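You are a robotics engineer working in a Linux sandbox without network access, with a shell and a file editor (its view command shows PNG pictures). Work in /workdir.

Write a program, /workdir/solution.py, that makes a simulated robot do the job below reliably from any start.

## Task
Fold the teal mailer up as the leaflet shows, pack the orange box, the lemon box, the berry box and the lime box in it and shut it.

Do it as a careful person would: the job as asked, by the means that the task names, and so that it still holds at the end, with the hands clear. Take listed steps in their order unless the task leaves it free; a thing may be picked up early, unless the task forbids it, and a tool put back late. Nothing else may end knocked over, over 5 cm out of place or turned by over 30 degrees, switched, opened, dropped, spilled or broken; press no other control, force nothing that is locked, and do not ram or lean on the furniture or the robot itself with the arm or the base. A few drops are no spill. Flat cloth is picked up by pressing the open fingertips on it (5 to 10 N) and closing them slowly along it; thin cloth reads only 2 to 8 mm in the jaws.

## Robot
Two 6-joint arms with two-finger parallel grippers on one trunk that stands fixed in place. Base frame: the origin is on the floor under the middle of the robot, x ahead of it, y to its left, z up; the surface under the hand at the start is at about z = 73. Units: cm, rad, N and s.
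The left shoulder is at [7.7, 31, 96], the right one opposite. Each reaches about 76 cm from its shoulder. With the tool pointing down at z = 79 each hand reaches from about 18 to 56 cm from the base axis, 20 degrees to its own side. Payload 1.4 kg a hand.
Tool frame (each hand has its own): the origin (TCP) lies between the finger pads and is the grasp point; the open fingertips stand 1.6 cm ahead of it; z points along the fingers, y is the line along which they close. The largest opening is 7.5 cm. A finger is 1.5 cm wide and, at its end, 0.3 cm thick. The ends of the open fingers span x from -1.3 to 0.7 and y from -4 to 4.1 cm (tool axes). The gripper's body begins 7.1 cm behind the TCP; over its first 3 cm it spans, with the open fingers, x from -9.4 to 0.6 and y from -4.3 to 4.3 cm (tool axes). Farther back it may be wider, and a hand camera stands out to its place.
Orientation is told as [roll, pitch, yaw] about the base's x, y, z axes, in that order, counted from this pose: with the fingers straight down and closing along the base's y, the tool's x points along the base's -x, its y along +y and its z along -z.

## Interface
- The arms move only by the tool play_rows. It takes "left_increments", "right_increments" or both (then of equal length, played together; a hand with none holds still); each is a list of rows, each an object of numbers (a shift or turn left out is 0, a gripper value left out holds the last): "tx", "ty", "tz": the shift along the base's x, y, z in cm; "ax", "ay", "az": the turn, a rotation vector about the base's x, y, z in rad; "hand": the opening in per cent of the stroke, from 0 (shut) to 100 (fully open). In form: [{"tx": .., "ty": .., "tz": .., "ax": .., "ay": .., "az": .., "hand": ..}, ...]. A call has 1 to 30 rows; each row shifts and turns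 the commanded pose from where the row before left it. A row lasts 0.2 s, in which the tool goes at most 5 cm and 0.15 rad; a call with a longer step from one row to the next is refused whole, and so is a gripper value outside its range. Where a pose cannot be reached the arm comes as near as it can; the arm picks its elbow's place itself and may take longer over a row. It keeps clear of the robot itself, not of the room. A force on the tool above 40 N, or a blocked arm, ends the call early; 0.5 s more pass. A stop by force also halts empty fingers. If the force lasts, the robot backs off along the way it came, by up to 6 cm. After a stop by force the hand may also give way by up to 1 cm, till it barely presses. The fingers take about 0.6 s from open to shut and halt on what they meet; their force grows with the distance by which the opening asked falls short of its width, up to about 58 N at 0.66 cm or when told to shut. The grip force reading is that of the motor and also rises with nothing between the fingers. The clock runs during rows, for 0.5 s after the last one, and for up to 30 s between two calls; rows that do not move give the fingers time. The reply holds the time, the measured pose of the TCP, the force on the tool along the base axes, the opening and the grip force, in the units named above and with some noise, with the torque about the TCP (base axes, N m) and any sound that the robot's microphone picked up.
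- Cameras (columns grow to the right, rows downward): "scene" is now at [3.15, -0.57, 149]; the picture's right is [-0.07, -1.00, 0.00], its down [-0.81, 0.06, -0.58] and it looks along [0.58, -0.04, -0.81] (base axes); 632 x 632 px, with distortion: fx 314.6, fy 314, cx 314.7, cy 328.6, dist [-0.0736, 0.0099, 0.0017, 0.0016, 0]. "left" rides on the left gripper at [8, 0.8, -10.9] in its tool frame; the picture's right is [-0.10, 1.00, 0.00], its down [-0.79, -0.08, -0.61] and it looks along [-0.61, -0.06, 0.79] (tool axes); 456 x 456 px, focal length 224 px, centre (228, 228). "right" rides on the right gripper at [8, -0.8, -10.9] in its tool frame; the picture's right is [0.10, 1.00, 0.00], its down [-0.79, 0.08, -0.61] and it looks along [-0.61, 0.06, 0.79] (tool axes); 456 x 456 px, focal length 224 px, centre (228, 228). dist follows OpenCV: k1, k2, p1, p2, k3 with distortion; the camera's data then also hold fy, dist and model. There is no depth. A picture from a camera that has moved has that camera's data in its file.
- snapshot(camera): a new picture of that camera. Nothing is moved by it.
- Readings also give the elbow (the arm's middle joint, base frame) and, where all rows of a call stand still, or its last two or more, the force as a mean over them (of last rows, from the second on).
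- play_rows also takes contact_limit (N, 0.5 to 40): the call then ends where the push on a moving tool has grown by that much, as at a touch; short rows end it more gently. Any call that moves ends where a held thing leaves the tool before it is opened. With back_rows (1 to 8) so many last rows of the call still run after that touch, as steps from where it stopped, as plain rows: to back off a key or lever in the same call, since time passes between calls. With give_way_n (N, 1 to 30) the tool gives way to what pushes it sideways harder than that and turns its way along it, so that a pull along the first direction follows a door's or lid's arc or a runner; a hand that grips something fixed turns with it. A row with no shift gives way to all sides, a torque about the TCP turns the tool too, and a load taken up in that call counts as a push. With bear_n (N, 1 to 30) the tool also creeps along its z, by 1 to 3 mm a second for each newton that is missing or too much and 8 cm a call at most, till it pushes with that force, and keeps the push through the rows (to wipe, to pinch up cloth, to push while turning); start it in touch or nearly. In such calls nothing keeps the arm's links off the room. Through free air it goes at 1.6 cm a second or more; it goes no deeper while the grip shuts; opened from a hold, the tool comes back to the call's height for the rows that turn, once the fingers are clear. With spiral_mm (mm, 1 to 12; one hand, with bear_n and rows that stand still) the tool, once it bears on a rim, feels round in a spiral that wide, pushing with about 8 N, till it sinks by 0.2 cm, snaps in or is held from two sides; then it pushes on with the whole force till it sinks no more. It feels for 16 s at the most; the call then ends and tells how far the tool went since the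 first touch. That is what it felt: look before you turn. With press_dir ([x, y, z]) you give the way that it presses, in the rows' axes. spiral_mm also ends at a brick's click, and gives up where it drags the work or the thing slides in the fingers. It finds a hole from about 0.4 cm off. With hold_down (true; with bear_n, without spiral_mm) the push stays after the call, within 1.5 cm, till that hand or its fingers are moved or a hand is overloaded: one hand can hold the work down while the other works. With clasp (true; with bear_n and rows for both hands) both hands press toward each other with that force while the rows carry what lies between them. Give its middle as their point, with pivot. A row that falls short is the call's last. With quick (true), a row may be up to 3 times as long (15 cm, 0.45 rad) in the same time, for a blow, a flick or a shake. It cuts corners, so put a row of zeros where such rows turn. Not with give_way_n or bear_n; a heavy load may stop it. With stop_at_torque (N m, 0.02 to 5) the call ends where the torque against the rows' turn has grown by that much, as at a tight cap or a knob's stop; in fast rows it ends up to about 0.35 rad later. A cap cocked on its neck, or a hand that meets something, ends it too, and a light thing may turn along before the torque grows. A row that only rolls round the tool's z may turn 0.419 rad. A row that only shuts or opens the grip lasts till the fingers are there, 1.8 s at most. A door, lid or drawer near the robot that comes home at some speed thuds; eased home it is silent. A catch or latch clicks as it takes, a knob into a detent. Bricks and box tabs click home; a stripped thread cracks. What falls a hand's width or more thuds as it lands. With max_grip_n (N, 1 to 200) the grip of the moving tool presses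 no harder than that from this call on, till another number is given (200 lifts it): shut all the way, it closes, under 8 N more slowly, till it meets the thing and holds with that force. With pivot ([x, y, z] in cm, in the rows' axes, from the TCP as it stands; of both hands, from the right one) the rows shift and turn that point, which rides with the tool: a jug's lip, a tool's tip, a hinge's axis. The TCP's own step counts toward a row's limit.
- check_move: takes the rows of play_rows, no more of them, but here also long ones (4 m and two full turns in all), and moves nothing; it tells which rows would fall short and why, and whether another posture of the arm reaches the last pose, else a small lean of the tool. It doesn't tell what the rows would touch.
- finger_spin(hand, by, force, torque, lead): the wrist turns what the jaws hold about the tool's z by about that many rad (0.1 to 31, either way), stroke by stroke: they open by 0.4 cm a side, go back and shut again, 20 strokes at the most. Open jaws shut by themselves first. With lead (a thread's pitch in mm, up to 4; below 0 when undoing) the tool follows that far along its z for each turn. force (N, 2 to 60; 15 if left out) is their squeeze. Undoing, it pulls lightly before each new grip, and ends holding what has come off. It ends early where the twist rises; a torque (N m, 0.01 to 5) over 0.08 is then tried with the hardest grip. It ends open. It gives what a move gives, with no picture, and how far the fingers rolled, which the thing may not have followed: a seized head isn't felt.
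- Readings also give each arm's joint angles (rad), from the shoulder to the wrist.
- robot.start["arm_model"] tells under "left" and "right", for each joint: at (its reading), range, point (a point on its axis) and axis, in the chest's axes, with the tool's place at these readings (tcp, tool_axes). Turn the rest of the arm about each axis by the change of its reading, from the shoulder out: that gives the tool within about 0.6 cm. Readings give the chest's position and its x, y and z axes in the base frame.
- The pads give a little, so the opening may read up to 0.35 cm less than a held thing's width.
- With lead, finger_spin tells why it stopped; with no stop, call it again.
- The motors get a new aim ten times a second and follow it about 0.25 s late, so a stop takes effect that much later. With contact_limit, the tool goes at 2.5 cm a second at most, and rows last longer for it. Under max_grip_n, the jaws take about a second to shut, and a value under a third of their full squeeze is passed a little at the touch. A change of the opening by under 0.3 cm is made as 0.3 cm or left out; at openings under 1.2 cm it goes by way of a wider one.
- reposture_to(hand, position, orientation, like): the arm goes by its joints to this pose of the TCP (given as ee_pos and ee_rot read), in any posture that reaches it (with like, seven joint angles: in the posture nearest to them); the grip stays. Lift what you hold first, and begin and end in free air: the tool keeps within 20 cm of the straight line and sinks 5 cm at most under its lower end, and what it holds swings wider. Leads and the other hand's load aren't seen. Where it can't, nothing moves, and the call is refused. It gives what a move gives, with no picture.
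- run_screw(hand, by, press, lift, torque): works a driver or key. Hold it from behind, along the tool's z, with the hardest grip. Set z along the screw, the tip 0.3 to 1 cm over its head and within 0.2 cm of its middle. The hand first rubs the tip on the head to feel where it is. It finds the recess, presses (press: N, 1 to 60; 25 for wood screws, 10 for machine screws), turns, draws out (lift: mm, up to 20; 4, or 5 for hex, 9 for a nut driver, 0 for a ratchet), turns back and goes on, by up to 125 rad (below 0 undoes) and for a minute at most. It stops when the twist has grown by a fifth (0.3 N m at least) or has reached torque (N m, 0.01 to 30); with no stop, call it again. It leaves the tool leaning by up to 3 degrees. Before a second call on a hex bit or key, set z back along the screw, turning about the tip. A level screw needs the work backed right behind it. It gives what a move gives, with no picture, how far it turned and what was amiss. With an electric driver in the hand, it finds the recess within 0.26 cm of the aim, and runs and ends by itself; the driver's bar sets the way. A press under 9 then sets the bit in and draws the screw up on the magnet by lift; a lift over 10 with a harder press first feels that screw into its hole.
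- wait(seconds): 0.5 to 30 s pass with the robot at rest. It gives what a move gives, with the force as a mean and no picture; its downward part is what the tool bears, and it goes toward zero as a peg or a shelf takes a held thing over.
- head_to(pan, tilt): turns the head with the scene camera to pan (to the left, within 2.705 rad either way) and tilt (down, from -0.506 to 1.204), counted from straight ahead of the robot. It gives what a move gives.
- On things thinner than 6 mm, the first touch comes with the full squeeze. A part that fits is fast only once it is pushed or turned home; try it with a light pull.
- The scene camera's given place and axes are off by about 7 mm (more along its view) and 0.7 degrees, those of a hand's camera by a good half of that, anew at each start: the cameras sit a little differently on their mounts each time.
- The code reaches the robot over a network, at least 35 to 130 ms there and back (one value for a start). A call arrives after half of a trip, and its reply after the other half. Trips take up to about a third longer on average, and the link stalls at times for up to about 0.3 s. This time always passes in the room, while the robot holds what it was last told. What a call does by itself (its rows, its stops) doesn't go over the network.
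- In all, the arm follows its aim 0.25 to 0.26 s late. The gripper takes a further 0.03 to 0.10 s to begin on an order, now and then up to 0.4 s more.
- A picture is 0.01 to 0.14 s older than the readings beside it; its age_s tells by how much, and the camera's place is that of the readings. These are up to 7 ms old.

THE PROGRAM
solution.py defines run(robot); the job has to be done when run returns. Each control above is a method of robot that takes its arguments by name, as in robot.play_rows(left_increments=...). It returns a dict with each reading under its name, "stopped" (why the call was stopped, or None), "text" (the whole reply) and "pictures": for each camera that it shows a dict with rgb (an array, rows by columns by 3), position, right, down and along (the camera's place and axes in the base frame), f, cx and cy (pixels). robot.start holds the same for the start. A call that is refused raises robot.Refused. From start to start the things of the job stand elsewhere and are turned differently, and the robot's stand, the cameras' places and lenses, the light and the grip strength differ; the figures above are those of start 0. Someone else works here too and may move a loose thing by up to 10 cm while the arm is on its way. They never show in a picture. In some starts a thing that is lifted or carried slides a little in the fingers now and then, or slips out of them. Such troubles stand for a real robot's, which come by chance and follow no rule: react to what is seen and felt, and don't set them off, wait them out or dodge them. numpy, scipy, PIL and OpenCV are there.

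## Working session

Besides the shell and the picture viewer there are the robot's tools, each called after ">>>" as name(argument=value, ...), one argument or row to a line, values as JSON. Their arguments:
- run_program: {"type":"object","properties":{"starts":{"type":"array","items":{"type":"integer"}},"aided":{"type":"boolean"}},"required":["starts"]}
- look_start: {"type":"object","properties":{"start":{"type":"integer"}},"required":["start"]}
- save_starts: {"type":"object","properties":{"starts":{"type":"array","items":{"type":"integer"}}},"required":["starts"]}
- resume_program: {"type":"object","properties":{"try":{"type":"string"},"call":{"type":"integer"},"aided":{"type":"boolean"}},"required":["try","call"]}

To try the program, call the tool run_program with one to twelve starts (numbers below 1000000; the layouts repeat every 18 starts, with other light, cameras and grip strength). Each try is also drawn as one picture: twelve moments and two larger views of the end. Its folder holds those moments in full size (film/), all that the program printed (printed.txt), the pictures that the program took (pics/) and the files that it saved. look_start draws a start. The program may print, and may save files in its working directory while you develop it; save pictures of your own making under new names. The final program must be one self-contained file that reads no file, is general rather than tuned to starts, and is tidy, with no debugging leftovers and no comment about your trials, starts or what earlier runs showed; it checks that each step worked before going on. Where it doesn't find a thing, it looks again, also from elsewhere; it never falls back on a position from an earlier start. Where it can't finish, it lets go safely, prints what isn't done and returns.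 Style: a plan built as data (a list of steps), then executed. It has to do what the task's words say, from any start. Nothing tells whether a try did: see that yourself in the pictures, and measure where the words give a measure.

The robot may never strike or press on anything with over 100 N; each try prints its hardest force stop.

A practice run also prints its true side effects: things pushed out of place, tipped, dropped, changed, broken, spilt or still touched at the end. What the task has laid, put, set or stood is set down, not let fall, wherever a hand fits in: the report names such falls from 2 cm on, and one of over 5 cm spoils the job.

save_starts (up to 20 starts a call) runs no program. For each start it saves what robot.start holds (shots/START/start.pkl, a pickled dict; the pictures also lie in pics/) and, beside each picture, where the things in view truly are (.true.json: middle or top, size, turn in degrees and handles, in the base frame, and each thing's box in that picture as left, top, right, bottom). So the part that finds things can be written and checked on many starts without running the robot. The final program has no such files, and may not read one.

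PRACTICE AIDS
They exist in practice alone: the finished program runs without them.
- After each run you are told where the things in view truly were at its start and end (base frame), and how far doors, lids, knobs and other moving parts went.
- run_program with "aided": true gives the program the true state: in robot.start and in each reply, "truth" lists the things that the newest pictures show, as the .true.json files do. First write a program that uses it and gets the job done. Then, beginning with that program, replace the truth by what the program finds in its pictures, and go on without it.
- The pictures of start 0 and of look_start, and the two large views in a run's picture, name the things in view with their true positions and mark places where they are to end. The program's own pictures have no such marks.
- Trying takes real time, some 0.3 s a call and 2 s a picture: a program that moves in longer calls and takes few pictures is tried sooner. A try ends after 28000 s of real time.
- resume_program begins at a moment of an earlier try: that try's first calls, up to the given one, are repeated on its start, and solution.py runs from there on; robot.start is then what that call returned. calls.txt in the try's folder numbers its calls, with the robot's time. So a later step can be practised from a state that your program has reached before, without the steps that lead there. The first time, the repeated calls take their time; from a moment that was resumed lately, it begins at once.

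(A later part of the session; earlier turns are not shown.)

```bash
cd /workdir; ls; wc -l src/*.py; diff -r bak/src_146 src | head -300
```

```text
__pycache__
bak
dev
old
pics
runs
shots
solution.py
src
start0
   195 src/a_geom.py
   162 src/b_vision.py
   149 src/b_wstate.py
   145 src/b_xboxes.py
   350 src/c_robot.py
    53 src/d_cal.py
    85 src/d_watch.py
   497 src/e_job.py
   229 src/f_pack.py
   133 src/g_plan.py
  1998 total
diff -r bak/src_146/a_geom.py src/a_geom.py
4c4
< from collections import namedtuple
---
> from collections import Counter, namedtuple
diff -r bak/src_146/b_xboxes.py src/b_xboxes.py
123,124c123,125
<         self.places = {name: Mailer({"x": x, "y": y, "yaw": -90.0})
<                        for name, x in (("first", first), ("flat", min(first, 35.5)), ("upright", 41.5))}
---
>         cramped = first <= 33.5
>         self.places = {name: Mailer({"x": x, "y": y, "yaw": yaw}) for name, x, yaw in (
>             ("first", first + 0.8 * cramped, -90.0 + 30 * cramped), ("flat", min(first, 35.5), -90.0), ("upright", 41.5, -90.0))}
diff -r bak/src_146/c_robot.py src/c_robot.py
11c11,13
< BODY_LIMITS = (([0.0, 0.0, -21.6], 23.0), ([10.0, 0.0, -12.5], 18.5))   # wrist and camera: least x
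---
> BODY = np.array([14.8, 85.0])                                           # the robot's body ends at this x and z
> BALLS = np.array([(x, side * y, z, radius) for side in (-1, 1) for x, y, z, radius in (
>     (9.1, 1, -13.8, 2.8), (-8.5, 5.2, -7.5, 3), (-1.7, 2.7, -6, 5.6), (-4.4, 0, -16, 6))])       # a hand, from its fingertip
32,33c34,36
<         """How much nearer to the robot's chest the wrist and the camera may come."""
<         return min((self.tip + self.axes @ point)[0] - least for point, least in BODY_LIMITS)
---
>         """How much nearer to the robot's body the hand may come."""
>         beyond = np.maximum((self.tip + BALLS[:, :3] @ self.axes.T)[:, ::2] - BODY, 0)
>         return (np.linalg.norm(beyond, axis=1) - BALLS[:, 3]).min() - 1.8
36c39
<         """This pose drawn back along the fingers, as far as the robot's chest allows."""
---
>         """This pose drawn back along the fingers, as far as the robot's body allows."""
diff -r bak/src_146/d_watch.py src/d_watch.py
22c22
<         self.touching, self.rubbed, self.clicked, self.latched = set(), set(), set(), set()
---
>         self.touching, self.lifted, self.rubbed, self.clicked, self.latched = set(), set(), set(), set(), set()
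diff -r bak/src_146/e_job.py src/e_job.py
30c30
< BEHIND_WALL = {"front": [(angle, 6, -8.6, 0.3, 0, 35, 20, 90) for angle in (55, 94)],
---
> BEHIND_WALL = {"front": [(angle, 6, -8.6, 0.3, 0, 35, 25, 90) for angle in (40, 94)],
37,38c37,38
<         (86, 32, 1.2, 0.2, 22, 48, -9), (87, 33, 1.2, 0.2, 24, 46, 1.3), (91, 65, 1.3, 0.1, 32, 38, 0.9),
<         (91, 105, 1.7, 0.1, 38, 18, 0.3), (90, 125, 3.0, 0.1, 38, 3, 0), (90, 150, 3.9, 0.05, 38, 0, 0)]
---
>         (86, 32, 1.0, 0.2, 22, 48, -9), (87, 33, 0.7, 0.2, 24, 46, 1.3), (91, 65, 0.8, 0.1, 32, 38, 0.9),
>         (91, 105, 1.1, 0.1, 38, 18, 0.3), (90, 125, 3.0, 0.1, 38, 3, 0), (90, 150, 3.9, 0.05, 38, 0, 0)]
83c83,84
<     return Stance(mailer, side, -90, pitch, lean, 180).at(point, inward * min(3 / along, 0.3 + outer / 120 + rim / 20), gap, 0.7, -gap / 2)
---
>     push = min(3 / along, 0.3 + outer / 120 + rim / 15) * (inward + np.cross([0, 1, 0], inward) * (60 < fold < 110))
>     return Stance(mailer, side, -90, pitch, lean, 180).at(point, push, gap, 0.7, -gap / 2)
112,113c113,114
<     folded, stance = mailer.but({f"{side} wing": wing, "lid": lid}), (20, 42, min(1.25 * lid, 52), 90)
<     return straddle(folded, side, f"{side} wing", (LID_U + 2.7, 17.2 - lid / 60), stance, clear, least, force)
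---
>     folded, stance = mailer.but({f"{side} wing": wing, "lid": lid}), (20, 42, np.clip(1.25 * lid, 10, 52), 90)
>     return straddle(folded, side, f"{side} wing", (LID_U + 2.7, 17.2), stance, clear, least, force)
253,255c254,256
<         for pitch, side in itertools.product(range(least, 40, 4), sides):
<             arm = rig.arms[side]
<             if arm.reaches((pose(roll, GAP, 0, lift=lift) for roll in (0, 10, 20, 30) for lift in (0, 6)), 0.25):
---
>         for room, pitch, side in itertools.product((1.2, 0.6, 0), range(least, 40, 4), sides):
>             arm, poses = rig.arms[side], [pose(roll, GAP, 0, lift=lift) for roll, lift in ((0, 0), (0, 6), (15, 4), (30, 0))]
>             if poses[0].room > room and arm.reaches(poses, 0.2):
256a258,259
>         else:
>             raise Trouble("no hand reaches the edge")
261c264
<         for angles in np.array_split(np.arange(first + 3, target + 1, 3.0), 3):
---
>         for stage, angles in enumerate(np.array_split(np.arange(first + 3, target + 1, 3.0), 3)):
269a273,274
>             if stage:
>                 self.lifted.add(panel)
326c331
<             for wall, entry in (("back", [(9.5, 0, 3), (4, 0, 1)]), ("front", [(3, -2, 5), (0, 0, 1)])):
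---
>             for wall, entry in (("back", [(9.5, 0, 3), (4, 0, 1)]), ("front", [(2, -3, 6), (0, -1.5, 0.5)])):
347a353
>         self.lifted.discard(f"{side} inner")
404c410
<             rig.move(side, *(over_wing(mailer, side, angle, lid, 0.1, 4.6 * (angle < 108), 1.5) for angle in np.linspace(angle, 148, 14)))
---
>             rig.move(side, *(over_wing(mailer, side, angle, lid, 0.1, 4.6 * (angle < 108), 1.6) for angle in np.linspace(angle, 150, 14)))
423c429
<         """Keep both wings in and bring the lid down till they are between the side walls."""
---
>         """Keep both wings in and bring the lid down till they are between the side walls; then one hand presses it on."""
431,433c437,444
<         rig.wait(3)
<         last = {side: over_wing(mailer, side, 84, 36, 0.6, 4) for side in SIDES}
<         rig.move_both({side: [over_wing(mailer, side, 88, 48, 0.3, 3.5), pose, pose.shifted(aside[side])] for side, pose in last.items()})
---
>         off = {side: over_wing(mailer, side, 84, 52, 0.6, 4) for side in SIDES}
>         taking = on_lid(mailer, 44, 3.5)
>         rig.move("left", off["left"], off["left"].shifted(aside["left"] + 2 * UP), taking.shifted(3 * UP, opening=0), taking,
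>                  on_lid(mailer, 57, 3.5, 0.7))
>         rig.move("right", off["right"], off["right"].shifted(aside["right"]))
>         rig.move("left", on_lid(mailer, 68, 3.5, 1))
>         rig.wait(4)
>         rig.move("left", on_lid(mailer, 48, 3.5), on_lid(mailer, 30, 3.5), on_lid(mailer, 30, 3.5).backed(6))
diff -r bak/src_146/f_pack.py src/f_pack.py
7a8
> BACK = 0.7          # a box is set this much toward the back wall, to leave room for the tuck flap
31c32
<         self.row, self.packed, self.carrying = [], (), None
---
>         self.row, self.packed, self.carrying, self.failed = [], (), None, Counter()
39,40d39
<         if mailer["back"] < 45:
<             polygons += [area(place, (-21, 21), (-11, 25)) for place in (first, flat)] + [area(flat, (0, 25.5), (8, 26))]
42,45c41,46
<         while mailer["back"] < 45 and offset(way[-1], first) > 0.1:
<             goal = next_stop(way[-1], first)
<             steps = [goal["x"] - way[-1]["x"], goal["y"] - way[-1]["y"], goal["yaw"] - way[-1]["yaw"]]
<             way += [way[-1].moved(PLACE, np.multiply(steps, share)) for share in (0.25, 0.5, 0.75, 1)]
---
>         if mailer["back"] < 45:
>             polygons += [area(flat, (-21, 21), (-11, 25)), area(flat, (0, 25.5), (8, 26))]
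>             for place in (first, flat):
>                 while offset(way[-1], place) > 0.1:
>                     steps = np.array([next_stop(way[-1], place)[key] - way[-1][key] for key in PLACE])
>                     way += [way[-1].moved(PLACE, steps * share) for share in (0.25, 0.5, 0.75, 1)]
53c54
<         """The grips by which a box can be taken, best first."""
---
>         """The grips by which a box can be taken, best first; one that has failed twice comes last."""
56c57
<         return (grip for grip in grips if self.allows(grip, box))
---
>         return (grip for grip in sorted(grips, key=lambda grip: self.failed[grip] // 2) if self.allows(grip, box))
70,77c71,79
<                  for x in np.arange(38, 60, 1.0) for u in np.arange(22, 37, 1.0) for sign in (-1, 1)]
<         spots = [spot for spot in spots if free[self.table.cover([footprint(spot, (0.7, 0.7))], 0)].all()]
<         spots.sort(key=lambda spot: spot.bottom[0] + abs(spot.bottom[1]) - 40 * (spot.bottom[1] * box.bottom[1] > 0))
<         grips = list(itertools.islice(self.grips(box, (PITCH, 24, 12, 44, 0, -22), (0, 15, -15, 30, -30)), 6))
<         for spot in spots[:150]:
<             for grip, half in itertools.product(grips, (0, 180)):
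<                 if self.allows(grip._replace(twist=half), spot) and any(self.grips(spot)):
<                     return grip, grip._replace(twist=half).on(spot)
---
>                  for x in np.arange(34, 60, 2.0) for u in np.arange(22, 46, 1.0) for sign in (-1, 1)]
>         spots = [spot for spot in spots if free[self.table.cover([footprint(spot, (0.7, 0.7))], 0)].all() and any(self.grips(spot))]
>         spots.sort(key=lambda spot: abs(spot.bottom[0] - 38) + abs(spot.bottom[1]))
>         grips = {}
>         for grip in self.grips(box, (PITCH, 24, 12, 44, 0, -22), (0, 15, -15, 30, -30)):
>             grips.setdefault((grip.side, grip.pitch), grip)
>         for grip, spot, half in itertools.product(grips.values(), spots, (0, 180)):
>             if SIDES[grip.side] * (spot.bottom[1] - middle) < 0 and self.allows(grip._replace(twist=half), spot):
>                 return grip, grip._replace(twist=half).on(spot)
112a115
>         self.failed[grip] += 1
121a125
>         self.failed.clear()
159,161c163,165
<         if name not in self.boxes:
<             raise Trouble(f"the {name} box does not show")
<         rig, mailer, grip = self.rig, self.mailer, next(self.grips(self.boxes[name]))
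---
>         rig, mailer, grip = self.rig, self.mailer, name in self.boxes and next(self.grips(self.boxes[name]), None)
>         if not grip:
>             raise Trouble(f"the {name} box does not show within reach")
180c184
<         rig.move(side, over(entry, 0, 1.1, 0.5), over(u, 0, 1.1, 0.4), holding=True)
---
>         rig.move(side, over(entry, 0, 1.1, 0.5), over(u, BACK, 1.1, 0.4), holding=True)
182,183c186,187
<         rig.move(side, over(u, 0, drop, 0.4), holding=True)
<         self.release(side, over(u, 0, drop), 3.7, over(u - tilt / 28, 0, drop + 2.5, 1), over(u - tilt / 28, -2, drop + 7))
---
>         rig.move(side, over(u, BACK, drop, 0.4), holding=True)
>         self.release(side, over(u, BACK, drop), 3.7, over(u - tilt / 28, BACK, drop + 2.5, 1), over(u - tilt / 28, -2, drop + 7))
diff -r bak/src_146/g_plan.py src/g_plan.py
36,37c36,39
<     return Step("slide the mailer to its place", (Job.slide, place),
<                 lambda job, tried: offset(job.mailer, job.table.places[place]) < slack + tried / 10, {}, (CLEAR,), 14)
---
>     def done(job, tried):
>         return offset(job.mailer, job.table.places[place]) < slack + tried / 10 or job.packed and job.mailer["lid"] > 20
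> 
>     return Step("slide the mailer to its place", (Job.slide, place), done, {}, (CLEAR,), 14)
44c46
< CLEAR = Step("move the boxes aside", (Job.park,), lambda job, _: not job.in_the_way(), None, (), 12, (Job.find_boxes,))
---
> CLEAR = Step("move the boxes aside", (Job.park,), lambda job, _: not job.in_the_way(), {}, (), 12, (Job.find_boxes,))
46c48,50
< WALLS = Step("set the walls upright", (Job.right_walls,), lambda job, tried: job.latched or tried, {"front": 86, "back": 84})
---
> WALLS = Step("set the walls upright", (Job.right_walls,),
>              lambda job, tried: job.latched or tried and at_least({"front": 80, "back": 79}, 2)(job, tried), {"front": 86, "back": 84})
> LOWER = fold("lower the lid", (Job.lower_lid,), {"lid": 33}, {"lid": 38, "left wing": 88, "right wing": 88}, (slide("upright"),))
60c64,65
<                 lambda job, _: job.mailer[inner] + job.mailer[rim] + 2 * job.mailer[outer] > 11, {inner: 8, rim: 8}, (), 8)
---
>                 lambda job, _: inner in job.lifted or job.mailer[inner] + job.mailer[rim] + 2 * job.mailer[outer] > 11,
>                 {inner: 8, rim: 8}, (), 8)
75,76c80
<     fold("raise the back wall", (Job.raise_back,), {"back": 52}, {"back": 85, "lid": 0, "right wing": 18}),
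<     fold("crease the back wall", (Job.crease_back,), {"back": 81}, {"back": 85, "lid": 0}),
---
>     fold("raise the back wall", (Job.raise_back,), {"back": 52}, {"back": 85, "lid": 0, "right wing": 18}, (slide("flat", 2),)),
77a82
>     fold("crease the back wall", (Job.crease_back,), {"back": 76}, {"back": 85, "lid": 0}, (slide("upright"),)),
88c93
<     *(fold(f"fold the {side} wing in", (Job.crease_wing, side), {f"{side} wing": 78}, {f"{side} wing": 87, "lid": 0},
---
>     *(fold(f"fold the {side} wing in", (Job.crease_wing, side), {f"{side} wing": 78}, {f"{side} wing": 88, "lid": 0},
91,93c96,98
<     fold("lower the lid", (Job.lower_lid,), {"lid": 28}, {"lid": 35, "left wing": 88, "right wing": 88}, (slide("upright"),)),
<     fold("lead the tuck flap in", (Job.tuck_in,), {"lid": 70, "tuck": 75}, {"lid": 91, "tuck": 88}),
<     fold("press the lid shut", (Job.press_lid,), {"lid": 87}, {"lid": 91, "tuck": 88}),
---
>     LOWER,
>     fold("lead the tuck flap in", (Job.tuck_in,), {"lid": 70, "tuck": 75}, {"lid": 91, "tuck": 88}, (LOWER,)),
>     fold("press the lid shut", (Job.press_lid,), {"lid": 87}, {"lid": 91, "tuck": 88}, ease=1),
```

```bash
cd /workdir; cat src/e_job.py
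```

```text
# ---------------------------------------------------------------- poses at the mailer

OTHER = {"left": "right", "right": "left"}
EAR_STANDS = 74                         # least angle of an ear that a side can be rolled over
FOLLOW = 0.8                            # share of the fingers' way that a blank dragged by them goes
GAP = 7.8                               # between the open fingertips

# Where a hand holds the card down: spot (u, v), stance, opening, force.
ON_FLOOR_FRONT = ((6, -2), (0, 38, 5, 90), 0, 15)
ON_FLOOR_BACK = ((6, 1.5), (0, 35, 12, 90), 0, 15)
ON_FLOOR_INSIDE = ((3.3, 0), (-90, 34, 16, 180), 0, 14)
ON_SIDE_FLAP = ((17.3, 0), (0, 38, 0, 90), STROKE, 22)

# Ways of a fingertip along a panel's outer face: crease angle, u, v, clearance, stance.
UNDER_LID = [(0, 8.6, 14.5, 0, -90, 0, 55, 180), (8, 7.8, 14.5, 0.3, -90, 0, 57, 180), (20, 6.5, 14.5, 0.9, -90, 0, 60, 180),
             (50, 5.5, 14, 1.0, -90, -5, 60, 180), (78, 5.3, 13.5, 0.4, -90, -8, 57, 180), (95, 5.3, 13, 0.3, -90, -5, 53, 180)]
BEHIND_BACK = [(62, 5, 11, 1.2, -90, -14, 60, 180), (90, 5, 11, 0.4, -90, -5, 55, 180),
               (105, 5, 11, 0.3, -90, -3, 51, 180), (125, 5, 11, 0.2, -90, 0, 45, 180), (151, 5, 11, 0.1, -90, 10, 35, 180)]
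BEHIND_FRONT = [(15, 5, -8.8, 1.05, 0, 40, 31, 90), (35, 5, -8.9, 0.65, 0, 40, 35, 90), (55, 5, -8.9, 0.15, 0, 38, 36, 90),
                (95, 5, -8.9, 0.1, 0, 35, 25, 90), (130, 5, -8.6, 0.1, 0, 35, 18, 90), (159, 5, -8.6, 0.1, 0, 35, 15, 90)]
BEHIND_EAR = {
    "back": [(-22, 11.6, 5.8, 0.5, 187, -31, 8, -90), (0, 11.6, 5.8, 0.4, 187, -31, 8, -90),
             (25, 11.6, 6.15, 0.4, 187, -31, -8, -90), (60, 11.4, 6.4, 0.3, 187, -29, -27, -90),
             (90, 11.3, 6.35, 0.3, 187, -27, -31, -90), (138, 11.3, 6.3, 0.4, 187, -24, -31, -90)],
    "front": [(-22, 11.6, -5.8, 0.5, 187, -24, 22, 90), (0, 11.6, -5.8, 0.4, 187, -24, 22, 90),
              (25, 11.5, -6.15, 0.4, 187, -24, 18, 90), (60, 11.2, -6.3, 0.3, 187, -24, 10, 90),
              (90, 10.9, -6.1, 0.3, 187, -24, 5, 90), (143, 10.9, -6.0, 0.4, 187, -24, 0, 90)]}
BEHIND_WALL = {"front": [(angle, 6, -8.6, 0.3, 0, 35, 25, 90) for angle in (40, 94)],
               "back": [(angle, 5.5, 8.9, 0.3, -90, -5, 55, 180) for angle in (55, 94)]}

# Rolling a side over: outer wall's angle, inner wall's angle to it, way along the inner wall, clearance,
# pitch, lean, and room between the second finger and the outer wall (jaws shut where it is below 0).
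# The finger bears close to the rim at first; farther out, only the inner wall's crease would give.
ROLL = [(3, 22, 1.9, 0.5, 0, 50, -9), (20, 30, 1.7, 0.35, 0, 50, -9), (50, 32, 1.4, 0.3, 8, 54, -9),
        (86, 32, 1.0, 0.2, 22, 48, -9), (87, 33, 0.7, 0.2, 24, 46, 1.3), (91, 65, 0.8, 0.1, 32, 38, 0.9),
        (91, 105, 1.1, 0.1, 38, 18, 0.3), (90, 125, 3.0, 0.1, 38, 3, 0), (90, 150, 3.9, 0.05, 38, 0, 0)]
ROUND_OUTER = [(0, 12, -1, 0.6, -90, 10, 55, 180), (45, 12, -1, 0.2, -90, 22, 50, 180), (70, 12.2, -1, 0.1, -90, 30, 40, 180),
               (90, 12.3, -1, 0.1, -90, 36, 28, 180)]

# Leading the tuck flap in: lid's angle, flap's angle, way along the flap, lean, force.
TUCK_IN = [(53, 72, 3, 5, 0.8), (53, 83, 3, 10, 1.3), (53, 95, 3.1, 17, 1.6), (53, 110, 3.2, 25, 1.7), (53, 126, 3.3, 32, 1.7),
           (58, 126, 3.3, 32, 1.7), (63, 124, 3.2, 32, 1.6), (68, 120, 2.9, 32, 1.5), (73, 114, 2.5, 32, 1.3)]


def stays(angle):
    """The angle that a crease springs back to from this one."""
    return 0.6 * (angle - 15)


def outside(mailer, side, panel, u, v, clear):
    """A point off a panel's outer face and the direction into that face, as the hand on that side sees them."""
    rot, shift = mailer.frames()[panel]
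    mirror = np.array([SIDES[side], 1, 1])
    point = mailer.local(rot @ (np.array([u, v, -clear]) * mirror) + shift)
    return point * mirror, rot[:, 2] @ mailer.axes * mirror


def arc(mailer, side, panel, keys, first, last, stiffness=0.0, gap=0):
    """Poses of a fingertip that follows a panel from one crease angle to another.

    It leans on the panel as hard as a crease of that stiffness (N cm per degree) pushes back.
    """
    keys, poses, (_, crease, axis, _) = np.array(keys, float), [], PANELS[panel]
    for angle in np.linspace(first, last, 2 + int(abs(last - first) / 5)):
        u, v, clear, *stance = (np.interp(angle, keys[:, 0], column) for column in keys.T[1:])
        point, inward = outside(mailer.but({panel: angle}), side, panel, u, v, clear)
        point[2] = max(point[2], 0.3)
        lever = np.linalg.norm(np.cross([SIDES[side] * u, v, 0] - crease, axis))
        push = stiffness * max(angle - max(mailer[panel], stays(angle)), 0) / lever
        poses.append(Stance(mailer, side, *stance).at(point, push * inward, abs(gap), 0.8, -gap / 2))
    return poses


def roll_pose(mailer, side, outer, fold, along, clear, pitch, lean, room):
    """One finger on the inner side wall; the other one, once the jaws are open, outside the outer wall."""
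    rim = np.clip(fold - 30, 3, 98)
    folded = mailer.but({f"{side} outer": outer, f"{side} rim": rim, f"{side} inner": fold - rim})
    point, inward = outside(folded, side, f"{side} inner", 13.76 + along, -1.0, clear)
    point[2] = max(point[2], 0.3)
    gap = 0 if room < 0 else (SIDE_U + 0.1 + room - point[0]) / np.cos(np.radians(lean))
    push = min(3 / along, 0.3 + outer / 120 + rim / 15) * (inward + np.cross([0, 1, 0], inward) * (60 < fold < 110))
    return Stance(mailer, side, -90, pitch, lean, 180).at(point, push, gap, 0.7, -gap / 2)


def half_rolled(mailer, side):
    return mailer[f"{side} rim"] + mailer[f"{side} inner"] > 65 and not stands(mailer, side)


def flap_grip(mailer, side, panel, opening=0, pitch=45):
    """The jaws on both faces of a wing, or of the tuck flap."""
    upright = mailer.but({"back": 90, "lid": 0, panel: 0})
    u, height, pitch = (4.8, 16.66, 41) if panel == "tuck" else (LID_U + 2.1, 10.6, pitch)
    pose = Stance(upright, side, 0, pitch).at([u, HALF_V, height])
    (rot0, shift0), (rot, shift) = upright.frames()[panel], mailer.frames()[panel]
    return Pose(rot @ rot0.T @ (pose.tip - shift0) + shift, rot @ rot0.T @ pose.axes, opening=opening)


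def straddle(mailer, side, panel, spot, stance, clear=0.1, least=0.0, force=0.0):
    """One finger at a spot on the outer face of a wing or the tuck flap, the other one on the lid."""
    stance = Stance(mailer, side, *stance)
    if panel != "tuck":
        stance.corner = -stance.corner
    point, inward = outside(mailer, side, panel, *spot, clear)
    rot, shift = mailer.frames()["lid"]
    gap = ((shift - stance.origin - stance.frame @ point) @ rot[:, 2] - 0.1) / (stance.across @ rot[:, 2])
    gap = max(gap, least)
    return stance.at(point, force * inward, gap, 0.7, -gap / 2)


def over_wing(mailer, side, wing, lid, clear=0.15, least=0.0, force=0.0):
    folded, stance = mailer.but({f"{side} wing": wing, "lid": lid}), (20, 42, np.clip(1.25 * lid, 10, 52), 90)
    return straddle(folded, side, f"{side} wing", (LID_U + 2.7, 17.2), stance, clear, least, force)


def over_tuck(mailer, lid, tuck, along, lean, force, clear=0.1):
    folded = mailer.but({"lid": lid, "tuck": tuck})
    return straddle(folded, "right", "tuck", (1.5, 19.47 + along), (0, 45, lean, 90), clear, 4.3 * (lid < 53), force)


def on_lid(mailer, lid, u, force=0.0):
    point, inward = outside(mailer.but({"lid": lid}), "left", "lid", u, 17.4, 0.15)
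    return Stance(mailer, "left", 0, 51).at(point, force * inward, 0, 0.6)


def on_side_wall(mailer, side, opening=0):
    return Stance(mailer, side, -90, 43).at([EAR_U, -1.8, 3.4], opening=opening)


def on_front_wall(mailer, side, opening=0):
    point, _ = outside(mailer, side, "front", 5, -8.4, 0)
    return Stance(mailer, side, 0, 45, 90 - mailer["front"], 90).at(point, opening=opening)


def box_grip(box, pitch):
    """The jaws across a box, the camera toward its x."""
    hand = box.axes @ tool_axes(0, pitch)
    return Pose(box.bottom + box.axes @ [0.4, 0, 0.8] - 0.55 * np.clip(pitch / 10, -1, 1) * hand[:, 0], hand)


# ---------------------------------------------------------------- folding

class Folder(Watcher):
    """Slides the mailer about and folds its creases."""

    def approach(self, paths, **options):
        """Swing hands to the first poses of their paths, go on to the last, and see that the mailer is still there."""
        held = bool(self.touching)
        self.rig.move_both({side: [path[0].swung()] for side, path in paths.items()}, **options)
        self.touching |= set(paths)
        self.rig.move_both({side: path[1:] for side, path in paths.items()})
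        self.rig.settle(*paths)
        if not held:
            self.confirm()

    def withdraw(self, *sides, opening=None):
        """Ease off, back the hands out along their fingers and take them to their lookouts."""
        goals = {side: self.rig.arms[side].goal for side in sides}
        self.rig.move_both({side: [goal.shifted(0, opening=opening)] * (3 if opening else 1)
                            + [goal.shifted(0.4 * UP), goal.shifted(0.4 * UP).backed(3), goal.shifted(2.5 * UP).backed(8)]
                            for side, goal in goals.items()})
        self.touching -= set(sides)
        self.look_out(*sides)

    @contextmanager
    def holding(self, side, spot, stance, opening, force):
        """Keep the card down with one hand."""
        stance, spot = Stance(self.mailer, side, *stance), np.r_[spot, 0.15]
        self.approach({side: [stance.at(spot + 3 * UP, opening=opening).backed(8), stance.at(spot + UP)]})
        self.rig.move(side, stance.at(spot, -2 * UP, pace=0.4), stance.at(spot, -force * UP))
        self.holder = side
        yield
        self.withdraw(side)

    def pinch(self, side, grip, force):
        """Shut the jaws on both faces of a wall or a flap."""
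        self.approach({side: [grip.backed(6), grip]})
        self.rig.move(side, *[grip.shifted(0, opening=0)] * 6, max_grip_n=force)

    @contextmanager
    def gripping(self, side):
        """Hold the mailer by a latched side wall."""
        self.pinch(side, on_side_wall(self.mailer, side, 3.2), 15)
        self.holder = side
        yield
        self.withdraw(side, opening=3)

    def stroke(self, ways, force=8):
        """Press shut fingertips on something flat and draw it along; ways holds points and axes for each hand."""
        ways = {side: [Pose(point - (0.55 * axes[:, 0] if axes[2, 0] < -0.1 else 0), axes, opening=0) for point in points]
                for side, (points, axes) in ways.items()}
        self.approach({side: [way[0].shifted(7 * UP, opening=0), way[0].shifted(UP)] for side, way in ways.items()})
        self.rig.move_together({side: (
            [way[0].shifted(0, -2 * UP, pace=0.4), way[0].shifted(0, -force * UP)],
            [b.shifted(0, force * (0.44 * unit(b.tip - a.tip) - UP), pace=1.0) for a, b in zip(way, way[1:])],
            [way[-1].shifted(0, -force * UP), way[-1], way[-1].shifted(7 * UP)]) for side, way in ways.items()})
        self.touching.clear()

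    def tow(self, place):
        """Take the mailer by its front wall and draw it to a place."""
        mailer, arms = self.mailer, self.rig.arms
        goal = mailer.but({key: place[key] for key in PLACE})
        side = max(SIDES, key=lambda side: (arms[side].reaches([on_front_wall(mailer, side)]), not half_rolled(mailer, side),
                                            SIDES[side] * wrap(mailer["yaw"] - goal["yaw"])))
        self.pinch(side, on_front_wall(mailer, side, 3.2), 20)
        self.rig.move(side, on_front_wall(goal, side).shifted(0, pace=0.7))
        self.rig.settle(side)
        self.withdraw(side, opening=3)
        return goal

    def nudge(self, place):
        """Slide the blank one stroke toward a place; it follows the fingers only in part."""
        mailer, goal, ways = self.mailer, next_stop(self.mailer, place), {}
        centre = mailer.place(CENTRE)
        swing, shift = wrap(goal["yaw"] - mailer["yaw"]), goal.place(CENTRE) - centre
        if mailer["back"] > 10:
            spots = {side: np.array([16.8 * sign, 0, 0.15]) for side, sign in SIDES.items()}
        elif np.linalg.norm(shift) > 4:
            side = "left" if (centre + shift / 2)[1] > 0 else "right"
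            near = mailer.local([34, -6 * SIDES[side], TABLE_Z] - shift) - CENTRE
            spots = {side: CENTRE + near * [1, 1, 0] * min(1, 5 / np.linalg.norm(near))}
        else:
            across = about(UP, -90 - mailer["yaw"] - swing / FOLLOW / 2)[:, 0]
            spots = {side: CENTRE + min(11, on_card(sign * across) - 1.5) * sign * across for side, sign in SIDES.items()}
        for side, spot in spots.items():
            way = [centre + t * shift + about(UP, t * swing) @ (mailer.place(spot) - centre) for t in np.linspace(0, 1 / FOLLOW, 7)]
            ways[side] = way, self.rig.arms[side].easy_axes(way) if mailer["back"] < 10 else Stance(mailer, side, 0, 38).axes
        self.stroke(ways)
        return goal

    def slide(self, name):
        """Take the mailer nearer to one of its working places; gives where it should have come to."""
        goal = (self.tow if self.mailer["front"] > 65 else self.nudge)(self.table.places[name])
        return {key: goal[key] for key in PLACE}

    def lift_edge(self, sides, panel, crease, way, length, least=8, target=45):
        """Raise a flat panel's edge: one finger stands on the card, the other one carries the edge round it.

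        crease is the point (u, v) of the crease to work at, way the direction (degrees) from there to the edge.
        """
        rig, first = self.rig, np.clip(self.mailer[panel], 0, 15)
        out, gap, press = about(UP, way)[:, 0], GAP - 0.8, 14
        behind = gap - length * np.cos(np.radians(first))
        anchor, rate = np.r_[crease, 0.1] - behind * out, length / (length + behind)

        def pose(roll, gap, force, share=0.0, opening=None, lift=0.0, pace=2.0):
            """The hand rolled about the standing finger; the other one takes a share of the force."""
            along = np.cos(np.radians(roll - 1.2)) * out + np.sin(np.radians(roll - 1.2)) * UP
            dip = max(pitch, np.interp(roll, (5, 25), (0, 28)))
            stance = Stance(self.mailer, "right", 0 if way % 180 else -90, dip, roll - 1.2, way)
            return stance.at(anchor + lift * UP + share * gap * along, -force * UP, opening, pace, out.sum() * gap * (share - 0.5))

        for room, pitch, side in itertools.product((1.2, 0.6, 0), range(least, 40, 4), sides):
            arm, poses = rig.arms[side], [pose(roll, GAP, 0, lift=lift) for roll, lift in ((0, 0), (0, 6), (15, 4), (30, 0))]
            if poses[0].room > room and arm.reaches(poses, 0.2):
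                break
        else:
            raise Trouble("no hand reaches the edge")
        self.rest(OTHER[side])
        self.approach({side: [pose(0, GAP, 0, opening=STROKE, lift=6), pose(0, GAP, 0, lift=0.7)]}, max_grip_n=9)
        rig.move(side, pose(0, GAP, 2, 0.5, pace=0.3), pose(0, GAP, press / 2, 0.3), pose(0, GAP, press, 0.3))
        rig.move(side, *[pose(0, gap, press, 0.3, gap - 2.8)] * 7)
        for stage, angles in enumerate(np.array_split(np.arange(first + 3, target + 1, 3.0), 3)):
            path = []
            for angle in angles:
                roll = rate * (angle - first)
                gap = behind * np.cos(np.radians(roll)) + length * np.cos(np.radians(angle - roll))
                path.append(pose(roll, gap, min(press + roll, 21), 0, gap - 2.8))
            rig.move(side, *path, holding=True)
            if arm.opening < gap - 2.2:
                break
            if stage:
                self.lifted.add(panel)
        else:
            rig.wait(4)
        roll = min(roll, rate * max(stays(target) - first, 0))
        rig.move(side, pose(roll, gap, press), pose(roll, GAP, 6, 0, STROKE), pose(roll, GAP, 3), pose(roll, GAP, 0, lift=0.5),
                 pose(roll, GAP, 0, lift=4), pose(0, GAP, 0, lift=6))
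        self.touching.clear()

    def sweep(self, side, panel, keys, stiffness, dwell, entry, mailer=None, gap=0):
        """Push a panel past its place, let the crease set, and ease it back; entry lists offsets to come in by."""
        mailer, frame = mailer or self.mailer, Stance(self.mailer, side).frame
        top = keys[-1][0]
        way = arc(mailer, side, panel, keys, max(keys[0][0], mailer[panel] - 20), top, stiffness, gap)
        self.approach({side: [way[0].shifted(frame @ offset, opening=gap) for offset in entry]})
        self.rig.move(side, *way)
        self.rig.wait(dwell)
        same_spot = [(key[0], *keys[-1][1:3], *key[3:]) for key in keys]
        way = arc(mailer, side, panel, same_spot, top, max(keys[0][0], stays(top) - 8), 0, gap)
        self.rig.move(side, *way, *(way[-1].shifted(frame @ offset) for offset in entry[::-1]))

    def raise_back(self):
        """Slip a finger in under the raised wing and bring up the back wall by the lid."""
        rig, mailer, stance = self.rig, self.mailer, Stance(self.mailer, "right", -90, 0, 55, 180)
        with self.holding("left", *ON_FLOOR_FRONT):
            self.approach({"right": [stance.at([14.5, 14.5, 6], opening=0), stance.at([13.5, 14.5, 1])]})
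            rig.move("right", stance.at([13.5, 14.5, 0.25], -UP, pace=0.4), stance.at([11, 14.5, 0.25], -UP, pace=0.6),
                     *arc(mailer, "right", "back", UNDER_LID, 0, 95, 0.15))
            rig.wait(2)
            rig.move("right", *arc(mailer, "right", "back", UNDER_LID, 95, 40))
        with self.holding("left", *ON_SIDE_FLAP):
            rig.move("right", *arc(mailer, "right", "back", UNDER_LID[:-1] + BEHIND_BACK[2:], 40, 151, 0.15))
            rig.wait(10)
            way = arc(mailer, "right", "back", BEHIND_BACK, 151, 73)
            rig.move("right", *way, way[-1].shifted(mailer.axes @ [9, 0, 2]))
            self.look_out("right")

    def crease_back(self):
        with self.holding("left", *ON_SIDE_FLAP):
            self.sweep("right", "back", BEHIND_BACK, 0.15, 10, [(8.8, -0.3, 0.3), (4, 0.2, 0.2)])
            self.look_out("right")

    def crease_front(self):
        with self.holding("left", *ON_FLOOR_BACK):
            self.sweep("right", "front", BEHIND_FRONT, 0.15, 10, [(0, -1.4, 6), (0, -1.7, 0.1)], gap=4)
            self.look_out("right")

    def crease_ears(self, side):
        with self.holding(OTHER[side], *ON_FLOOR_INSIDE):
            for wall, out in (("back", 0.6), ("front", -1.0)):
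                ear, entry = f"{side} {wall} ear", [(5.5, out, 6.5), (2.5, out, 1.5), (0, 0.7 * out, 0.2)]
                if self.mailer[ear] < EAR_STANDS:
                    self.sweep(side, ear, BEHIND_EAR[wall], 0.045, 7, entry, self.mailer.but({wall: 84}))
            self.look_out(side)

    def right_walls(self):
        """Push the front and back wall upright again where they lean outward."""
        with self.holding("left", *ON_SIDE_FLAP):
            for wall, entry in (("back", [(9.5, 0, 3), (4, 0, 1)]), ("front", [(2, -3, 6), (0, -1.5, 0.5)])):
                self.sweep("right", wall, BEHIND_WALL[wall], 0.15, 3, entry)
                self.look_out("right")

    def take_flap(self, side, panel, **options):
        self.pinch(side, flap_grip(self.mailer, side, panel, 4, **options), 8)

    def flatten_wing(self):
        """Bend the raised wing back level with the lid, out of the side wall's way."""
        grips = [flap_grip(self.mailer.but({"right wing": angle, "back": back}), "right", "right wing", pitch=40)
                 for angle, back in ((0, 85), (-20, 88), (0, 86))]
        with self.holding("left", *ON_SIDE_FLAP):
            self.take_flap("right", "right wing", pitch=40)
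            self.rig.move("right", *grips[:2])
            self.rig.wait(4)
            self.rig.move("right", grips[2])
            self.withdraw("right", opening=3)

    def roll_side(self, side):
        """Roll a side wall up and over the ears, till the jaws stand astride it."""
        rig, mailer = self.rig, self.mailer
        low, keys = Stance(mailer, side, -90, 0, 50, 180), ROLL
        self.lifted.discard(f"{side} inner")
        if half_rolled(mailer, side):
            way, keys = arc(mailer, side, f"{side} outer", ROUND_OUTER, mailer[f"{side} outer"] - 15, 90, 0.1, -7), ROLL[6:]
            self.approach({side: [way[0].shifted(6 * UP + 2 * low.frame[:, 0], opening=7), way[0]]}, max_grip_n=10)
            rig.move(side, *way, roll_pose(mailer, side, *keys[0]))
        else:
            self.approach({side: [low.at([21.5, -1, 6], opening=0), low.at([20.5, -1, 1])]}, max_grip_n=10)
            rig.move(side, low.at([20, -1, 0.3], -0.5 * UP, pace=0.4), low.at([17, -1, 0.3], -0.5 * UP, pace=0.6))
        for first, last in zip(keys, keys[1:]):
            between = [last] if first[-1] < 0 <= last[-1] else np.linspace(first, last, 6)[1:]
            rig.move(side, *(roll_pose(mailer, side, *key) for key in between))

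    def latch_side(self, side):
        """Roll a side over, squeeze it flat at its foot and rub it down till its tabs click into the floor."""
        rig, mailer, clicks = self.rig, self.mailer, self.rig.clicks
        stance, rubbed = Stance(mailer, side, -90, 38), side in self.rubbed

        def astride(height, down=0, opening=None, pace=0.3, inward=0.0):
            return stance.at([EAR_U - inward, 0.3, height], -down * UP, opening, pace)

        with self.holding(OTHER[side], *ON_FLOOR_INSIDE):
            if stands(mailer, side):
                self.rubbed.add(side)
                self.approach({side: [astride(5, opening=3.5).backed(6), astride(3, pace=2, inward=0.3)]})
            else:
                self.roll_side(side)
            rig.move(side, astride(0.2, 0, 2.6, 0.4, 0.75), astride(0.2, 3, None, 0.4, 0.75))
            height = np.clip(mailer.local(rig.arms[side].pose.tip)[2], -0.3, 0.6) + 0.65
            for grip in (7, 5.5, 8.5, 4.5):
                rig.move(side, astride(height, inward=0.75))
                rig.settle(side)
                rig.move(side, *[astride(height, -1, 0)] * 8, max_grip_n=26)
                rig.move(side, *[astride(height, 0, 0)] * 6, max_grip_n=grip)
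                with suppress(Trouble):
                    rig.move(side, *[astride(height, 21)] * 5)
                rig.move(side, astride(height - 0.5), *[astride(height - 0.5, opening=2.4, inward=0.6)] * 2)
                if rig.clicks > clicks:
                    break
            if rig.clicks > clicks or rubbed:
                self.clicked.add(side)
            rig.move(side, astride(3, pace=1), astride(3).backed(7))
        self.touching.clear()

    def crease_wing(self, side):
        """Fold a wing in, first by its faces, then squeezed toward the lid."""
        rig, mailer, wing = self.rig, self.mailer, f"{side} wing"
        angle, lid, aside = mailer[wing], mailer["lid"], mailer.axes[:, 0] * 5 * SIDES[side] + UP
        with self.gripping(OTHER[side]):
            if angle < 45:
                self.take_flap(side, wing)
                rig.move(side, *(flap_grip(mailer.but({wing: angle}), side, wing) for angle in np.linspace(angle, 100, 8)[1:]))
                rig.wait(3)
                rig.move(side, *(flap_grip(mailer.but({wing: angle}), side, wing) for angle in (80, 60)))
                self.withdraw(side, opening=3)
                angle = 55
            first, last = (over_wing(mailer, side, angle, lid, 0.9, 4.6) for angle in (angle - 5, 80))
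            self.approach({side: [first.shifted(aside, opening=first.opening), first]}, max_grip_n=6)
            rig.move(side, *(over_wing(mailer, side, angle, lid, 0.1, 4.6 * (angle < 108), 1.6) for angle in np.linspace(angle, 150, 14)))
            rig.wait(7)
            rig.move(side, *(over_wing(mailer, side, angle, lid, 0.1, 4.6 * (angle < 108)) for angle in (130, 110, 95)), last, last.shifted(aside))
            self.look_out(side)

    def crease_tuck(self):
        rig, mailer = self.rig, self.mailer

        def grips(first, last):
            return [flap_grip(mailer.but({"lid": lid, "tuck": tuck}), "right", "tuck") for lid, tuck in np.linspace(first, last, 10)]

        with self.gripping("left"):
            self.take_flap("right", "tuck")
            rig.move("right", *grips((mailer["lid"], mailer["tuck"]), (-58, 130)))
            rig.wait(8)
            rig.move("right", *grips((-58, 130), (2, 70)))
            self.withdraw("right", opening=3)

    def lower_lid(self):
        """Keep both wings in and bring the lid down till they are between the side walls; then one hand presses it on."""
        rig, mailer, lid = self.rig, self.mailer, self.mailer["lid"]
        aside = {side: mailer.axes[:, 0] * 5 * sign + UP for side, sign in SIDES.items()}
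        first = {side: over_wing(mailer, side, 76, lid, 0.6, 4.4) for side in SIDES}
        self.approach({side: [pose.shifted(aside[side], opening=pose.opening), pose] for side, pose in first.items()})
        rig.move_both({side: [over_wing(mailer, side, 94, lid, 0.1, 4.4, 0.5),
                              *(over_wing(mailer, side, 94, angle, 0.1, 0, 0.5) for angle in np.linspace(lid, 58, 10)[1:])]
                       for side in SIDES})
        off = {side: over_wing(mailer, side, 84, 52, 0.6, 4) for side in SIDES}
        taking = on_lid(mailer, 44, 3.5)
        rig.move("left", off["left"], off["left"].shifted(aside["left"] + 2 * UP), taking.shifted(3 * UP, opening=0), taking,
                 on_lid(mailer, 57, 3.5, 0.7))
        rig.move("right", off["right"], off["right"].shifted(aside["right"]))
        rig.move("left", on_lid(mailer, 68, 3.5, 1))
        rig.wait(4)
        rig.move("left", on_lid(mailer, 48, 3.5), on_lid(mailer, 30, 3.5), on_lid(mailer, 30, 3.5).backed(6))
        self.touching.clear()

    def tuck_in(self):
        """With one hand behind the mailer, bend the tuck flap back and lead it down behind the front wall."""
        rig, mailer = self.rig, self.mailer
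        lid, stop = mailer["lid"], Stance(mailer, "left", -90, 0, 60, 180)
        behind = [stop.at([10, 7.5, 7], opening=0), stop.at([4, 7, 2.4]), stop.at([-2, 6.8, 2])]
        self.approach({"left": behind})
        rig.move("left", stop.at([-2, 5.7, 2], pace=0.5))
        first = over_tuck(mailer, lid, 68, 3, 5, 0, 0.6)
        self.approach({"right": [first.shifted(mailer.axes @ [5, 0, 6], opening=first.opening), first.shifted(3 * UP), first]})
        rig.move("right", *(over_tuck(mailer, angle, 70, 3, 5, 0.5) for angle in np.linspace(lid, 52, 5)))
        rig.follow("right", [over_tuck(mailer, *key) for key in TUCK_IN])
        taking = on_lid(mailer, 66, 4.5)
        rig.move("left", behind[-1], stop.at([0, 7.2, 6]), taking.shifted(4 * UP), taking, on_lid(mailer, 74, 4.5, 1.5))
        pose = over_tuck(mailer, 72, 103, 2.2, 32, 0)
        rig.move("right", pose.shifted(0, opening=pose.opening + 0.5))
        self.withdraw("right")
        self.press_on(74, 4.5)

    def press_on(self, lid, u):
        """Go on pressing the lid till it is shut."""
        mailer = self.mailer
        self.rig.move("left", *(on_lid(mailer, max(angle, lid), u, force) for angle, force in ((76, 1.5), (83, 2), (90, 4), (90, 6))))
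        self.rig.wait(5)
        self.rig.move("left", on_lid(mailer, 90, u), on_lid(mailer, 90, u).shifted(7 * UP))
        self.touching.clear()

    def press_lid(self):
        mailer = self.mailer
        first = on_lid(mailer, mailer["lid"] - 8, 0)
        self.approach({"left": [first.shifted(6 * UP, opening=0), first]})
        self.press_on(mailer["lid"], 0)


def on_card(direction):
    """How far the flat blank reaches from its middle in a direction."""
    outlines = [outline[:, :2].astype(np.float32) for *_, outline in PANELS.values()]
    for reach in np.arange(5, 14, 0.5):
        point = tuple((CENTRE + reach * direction)[:2])
        if max(cv2.pointPolygonTest(outline, point, True) for outline in outlines) < -0.4:
            break
    return reach


def next_stop(mailer, final):
    """Where one stroke is to take the blank: toward its place first, then round."""
    swing, shift = np.clip(wrap(final["yaw"] - mailer["yaw"]), -35, 35), final.place(CENTRE) - mailer.place(CENTRE)
    if np.linalg.norm(shift) > 4 and mailer["back"] < 10:
        swing, shift = 0, shift * min(1, 10 / np.linalg.norm(shift))
    turned = mailer.but({"yaw": mailer["yaw"] + swing})
    x, y, _ = turned.origin + mailer.place(CENTRE) + shift - turned.place(CENTRE)
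    return turned.but({"x": x, "y": y})
```

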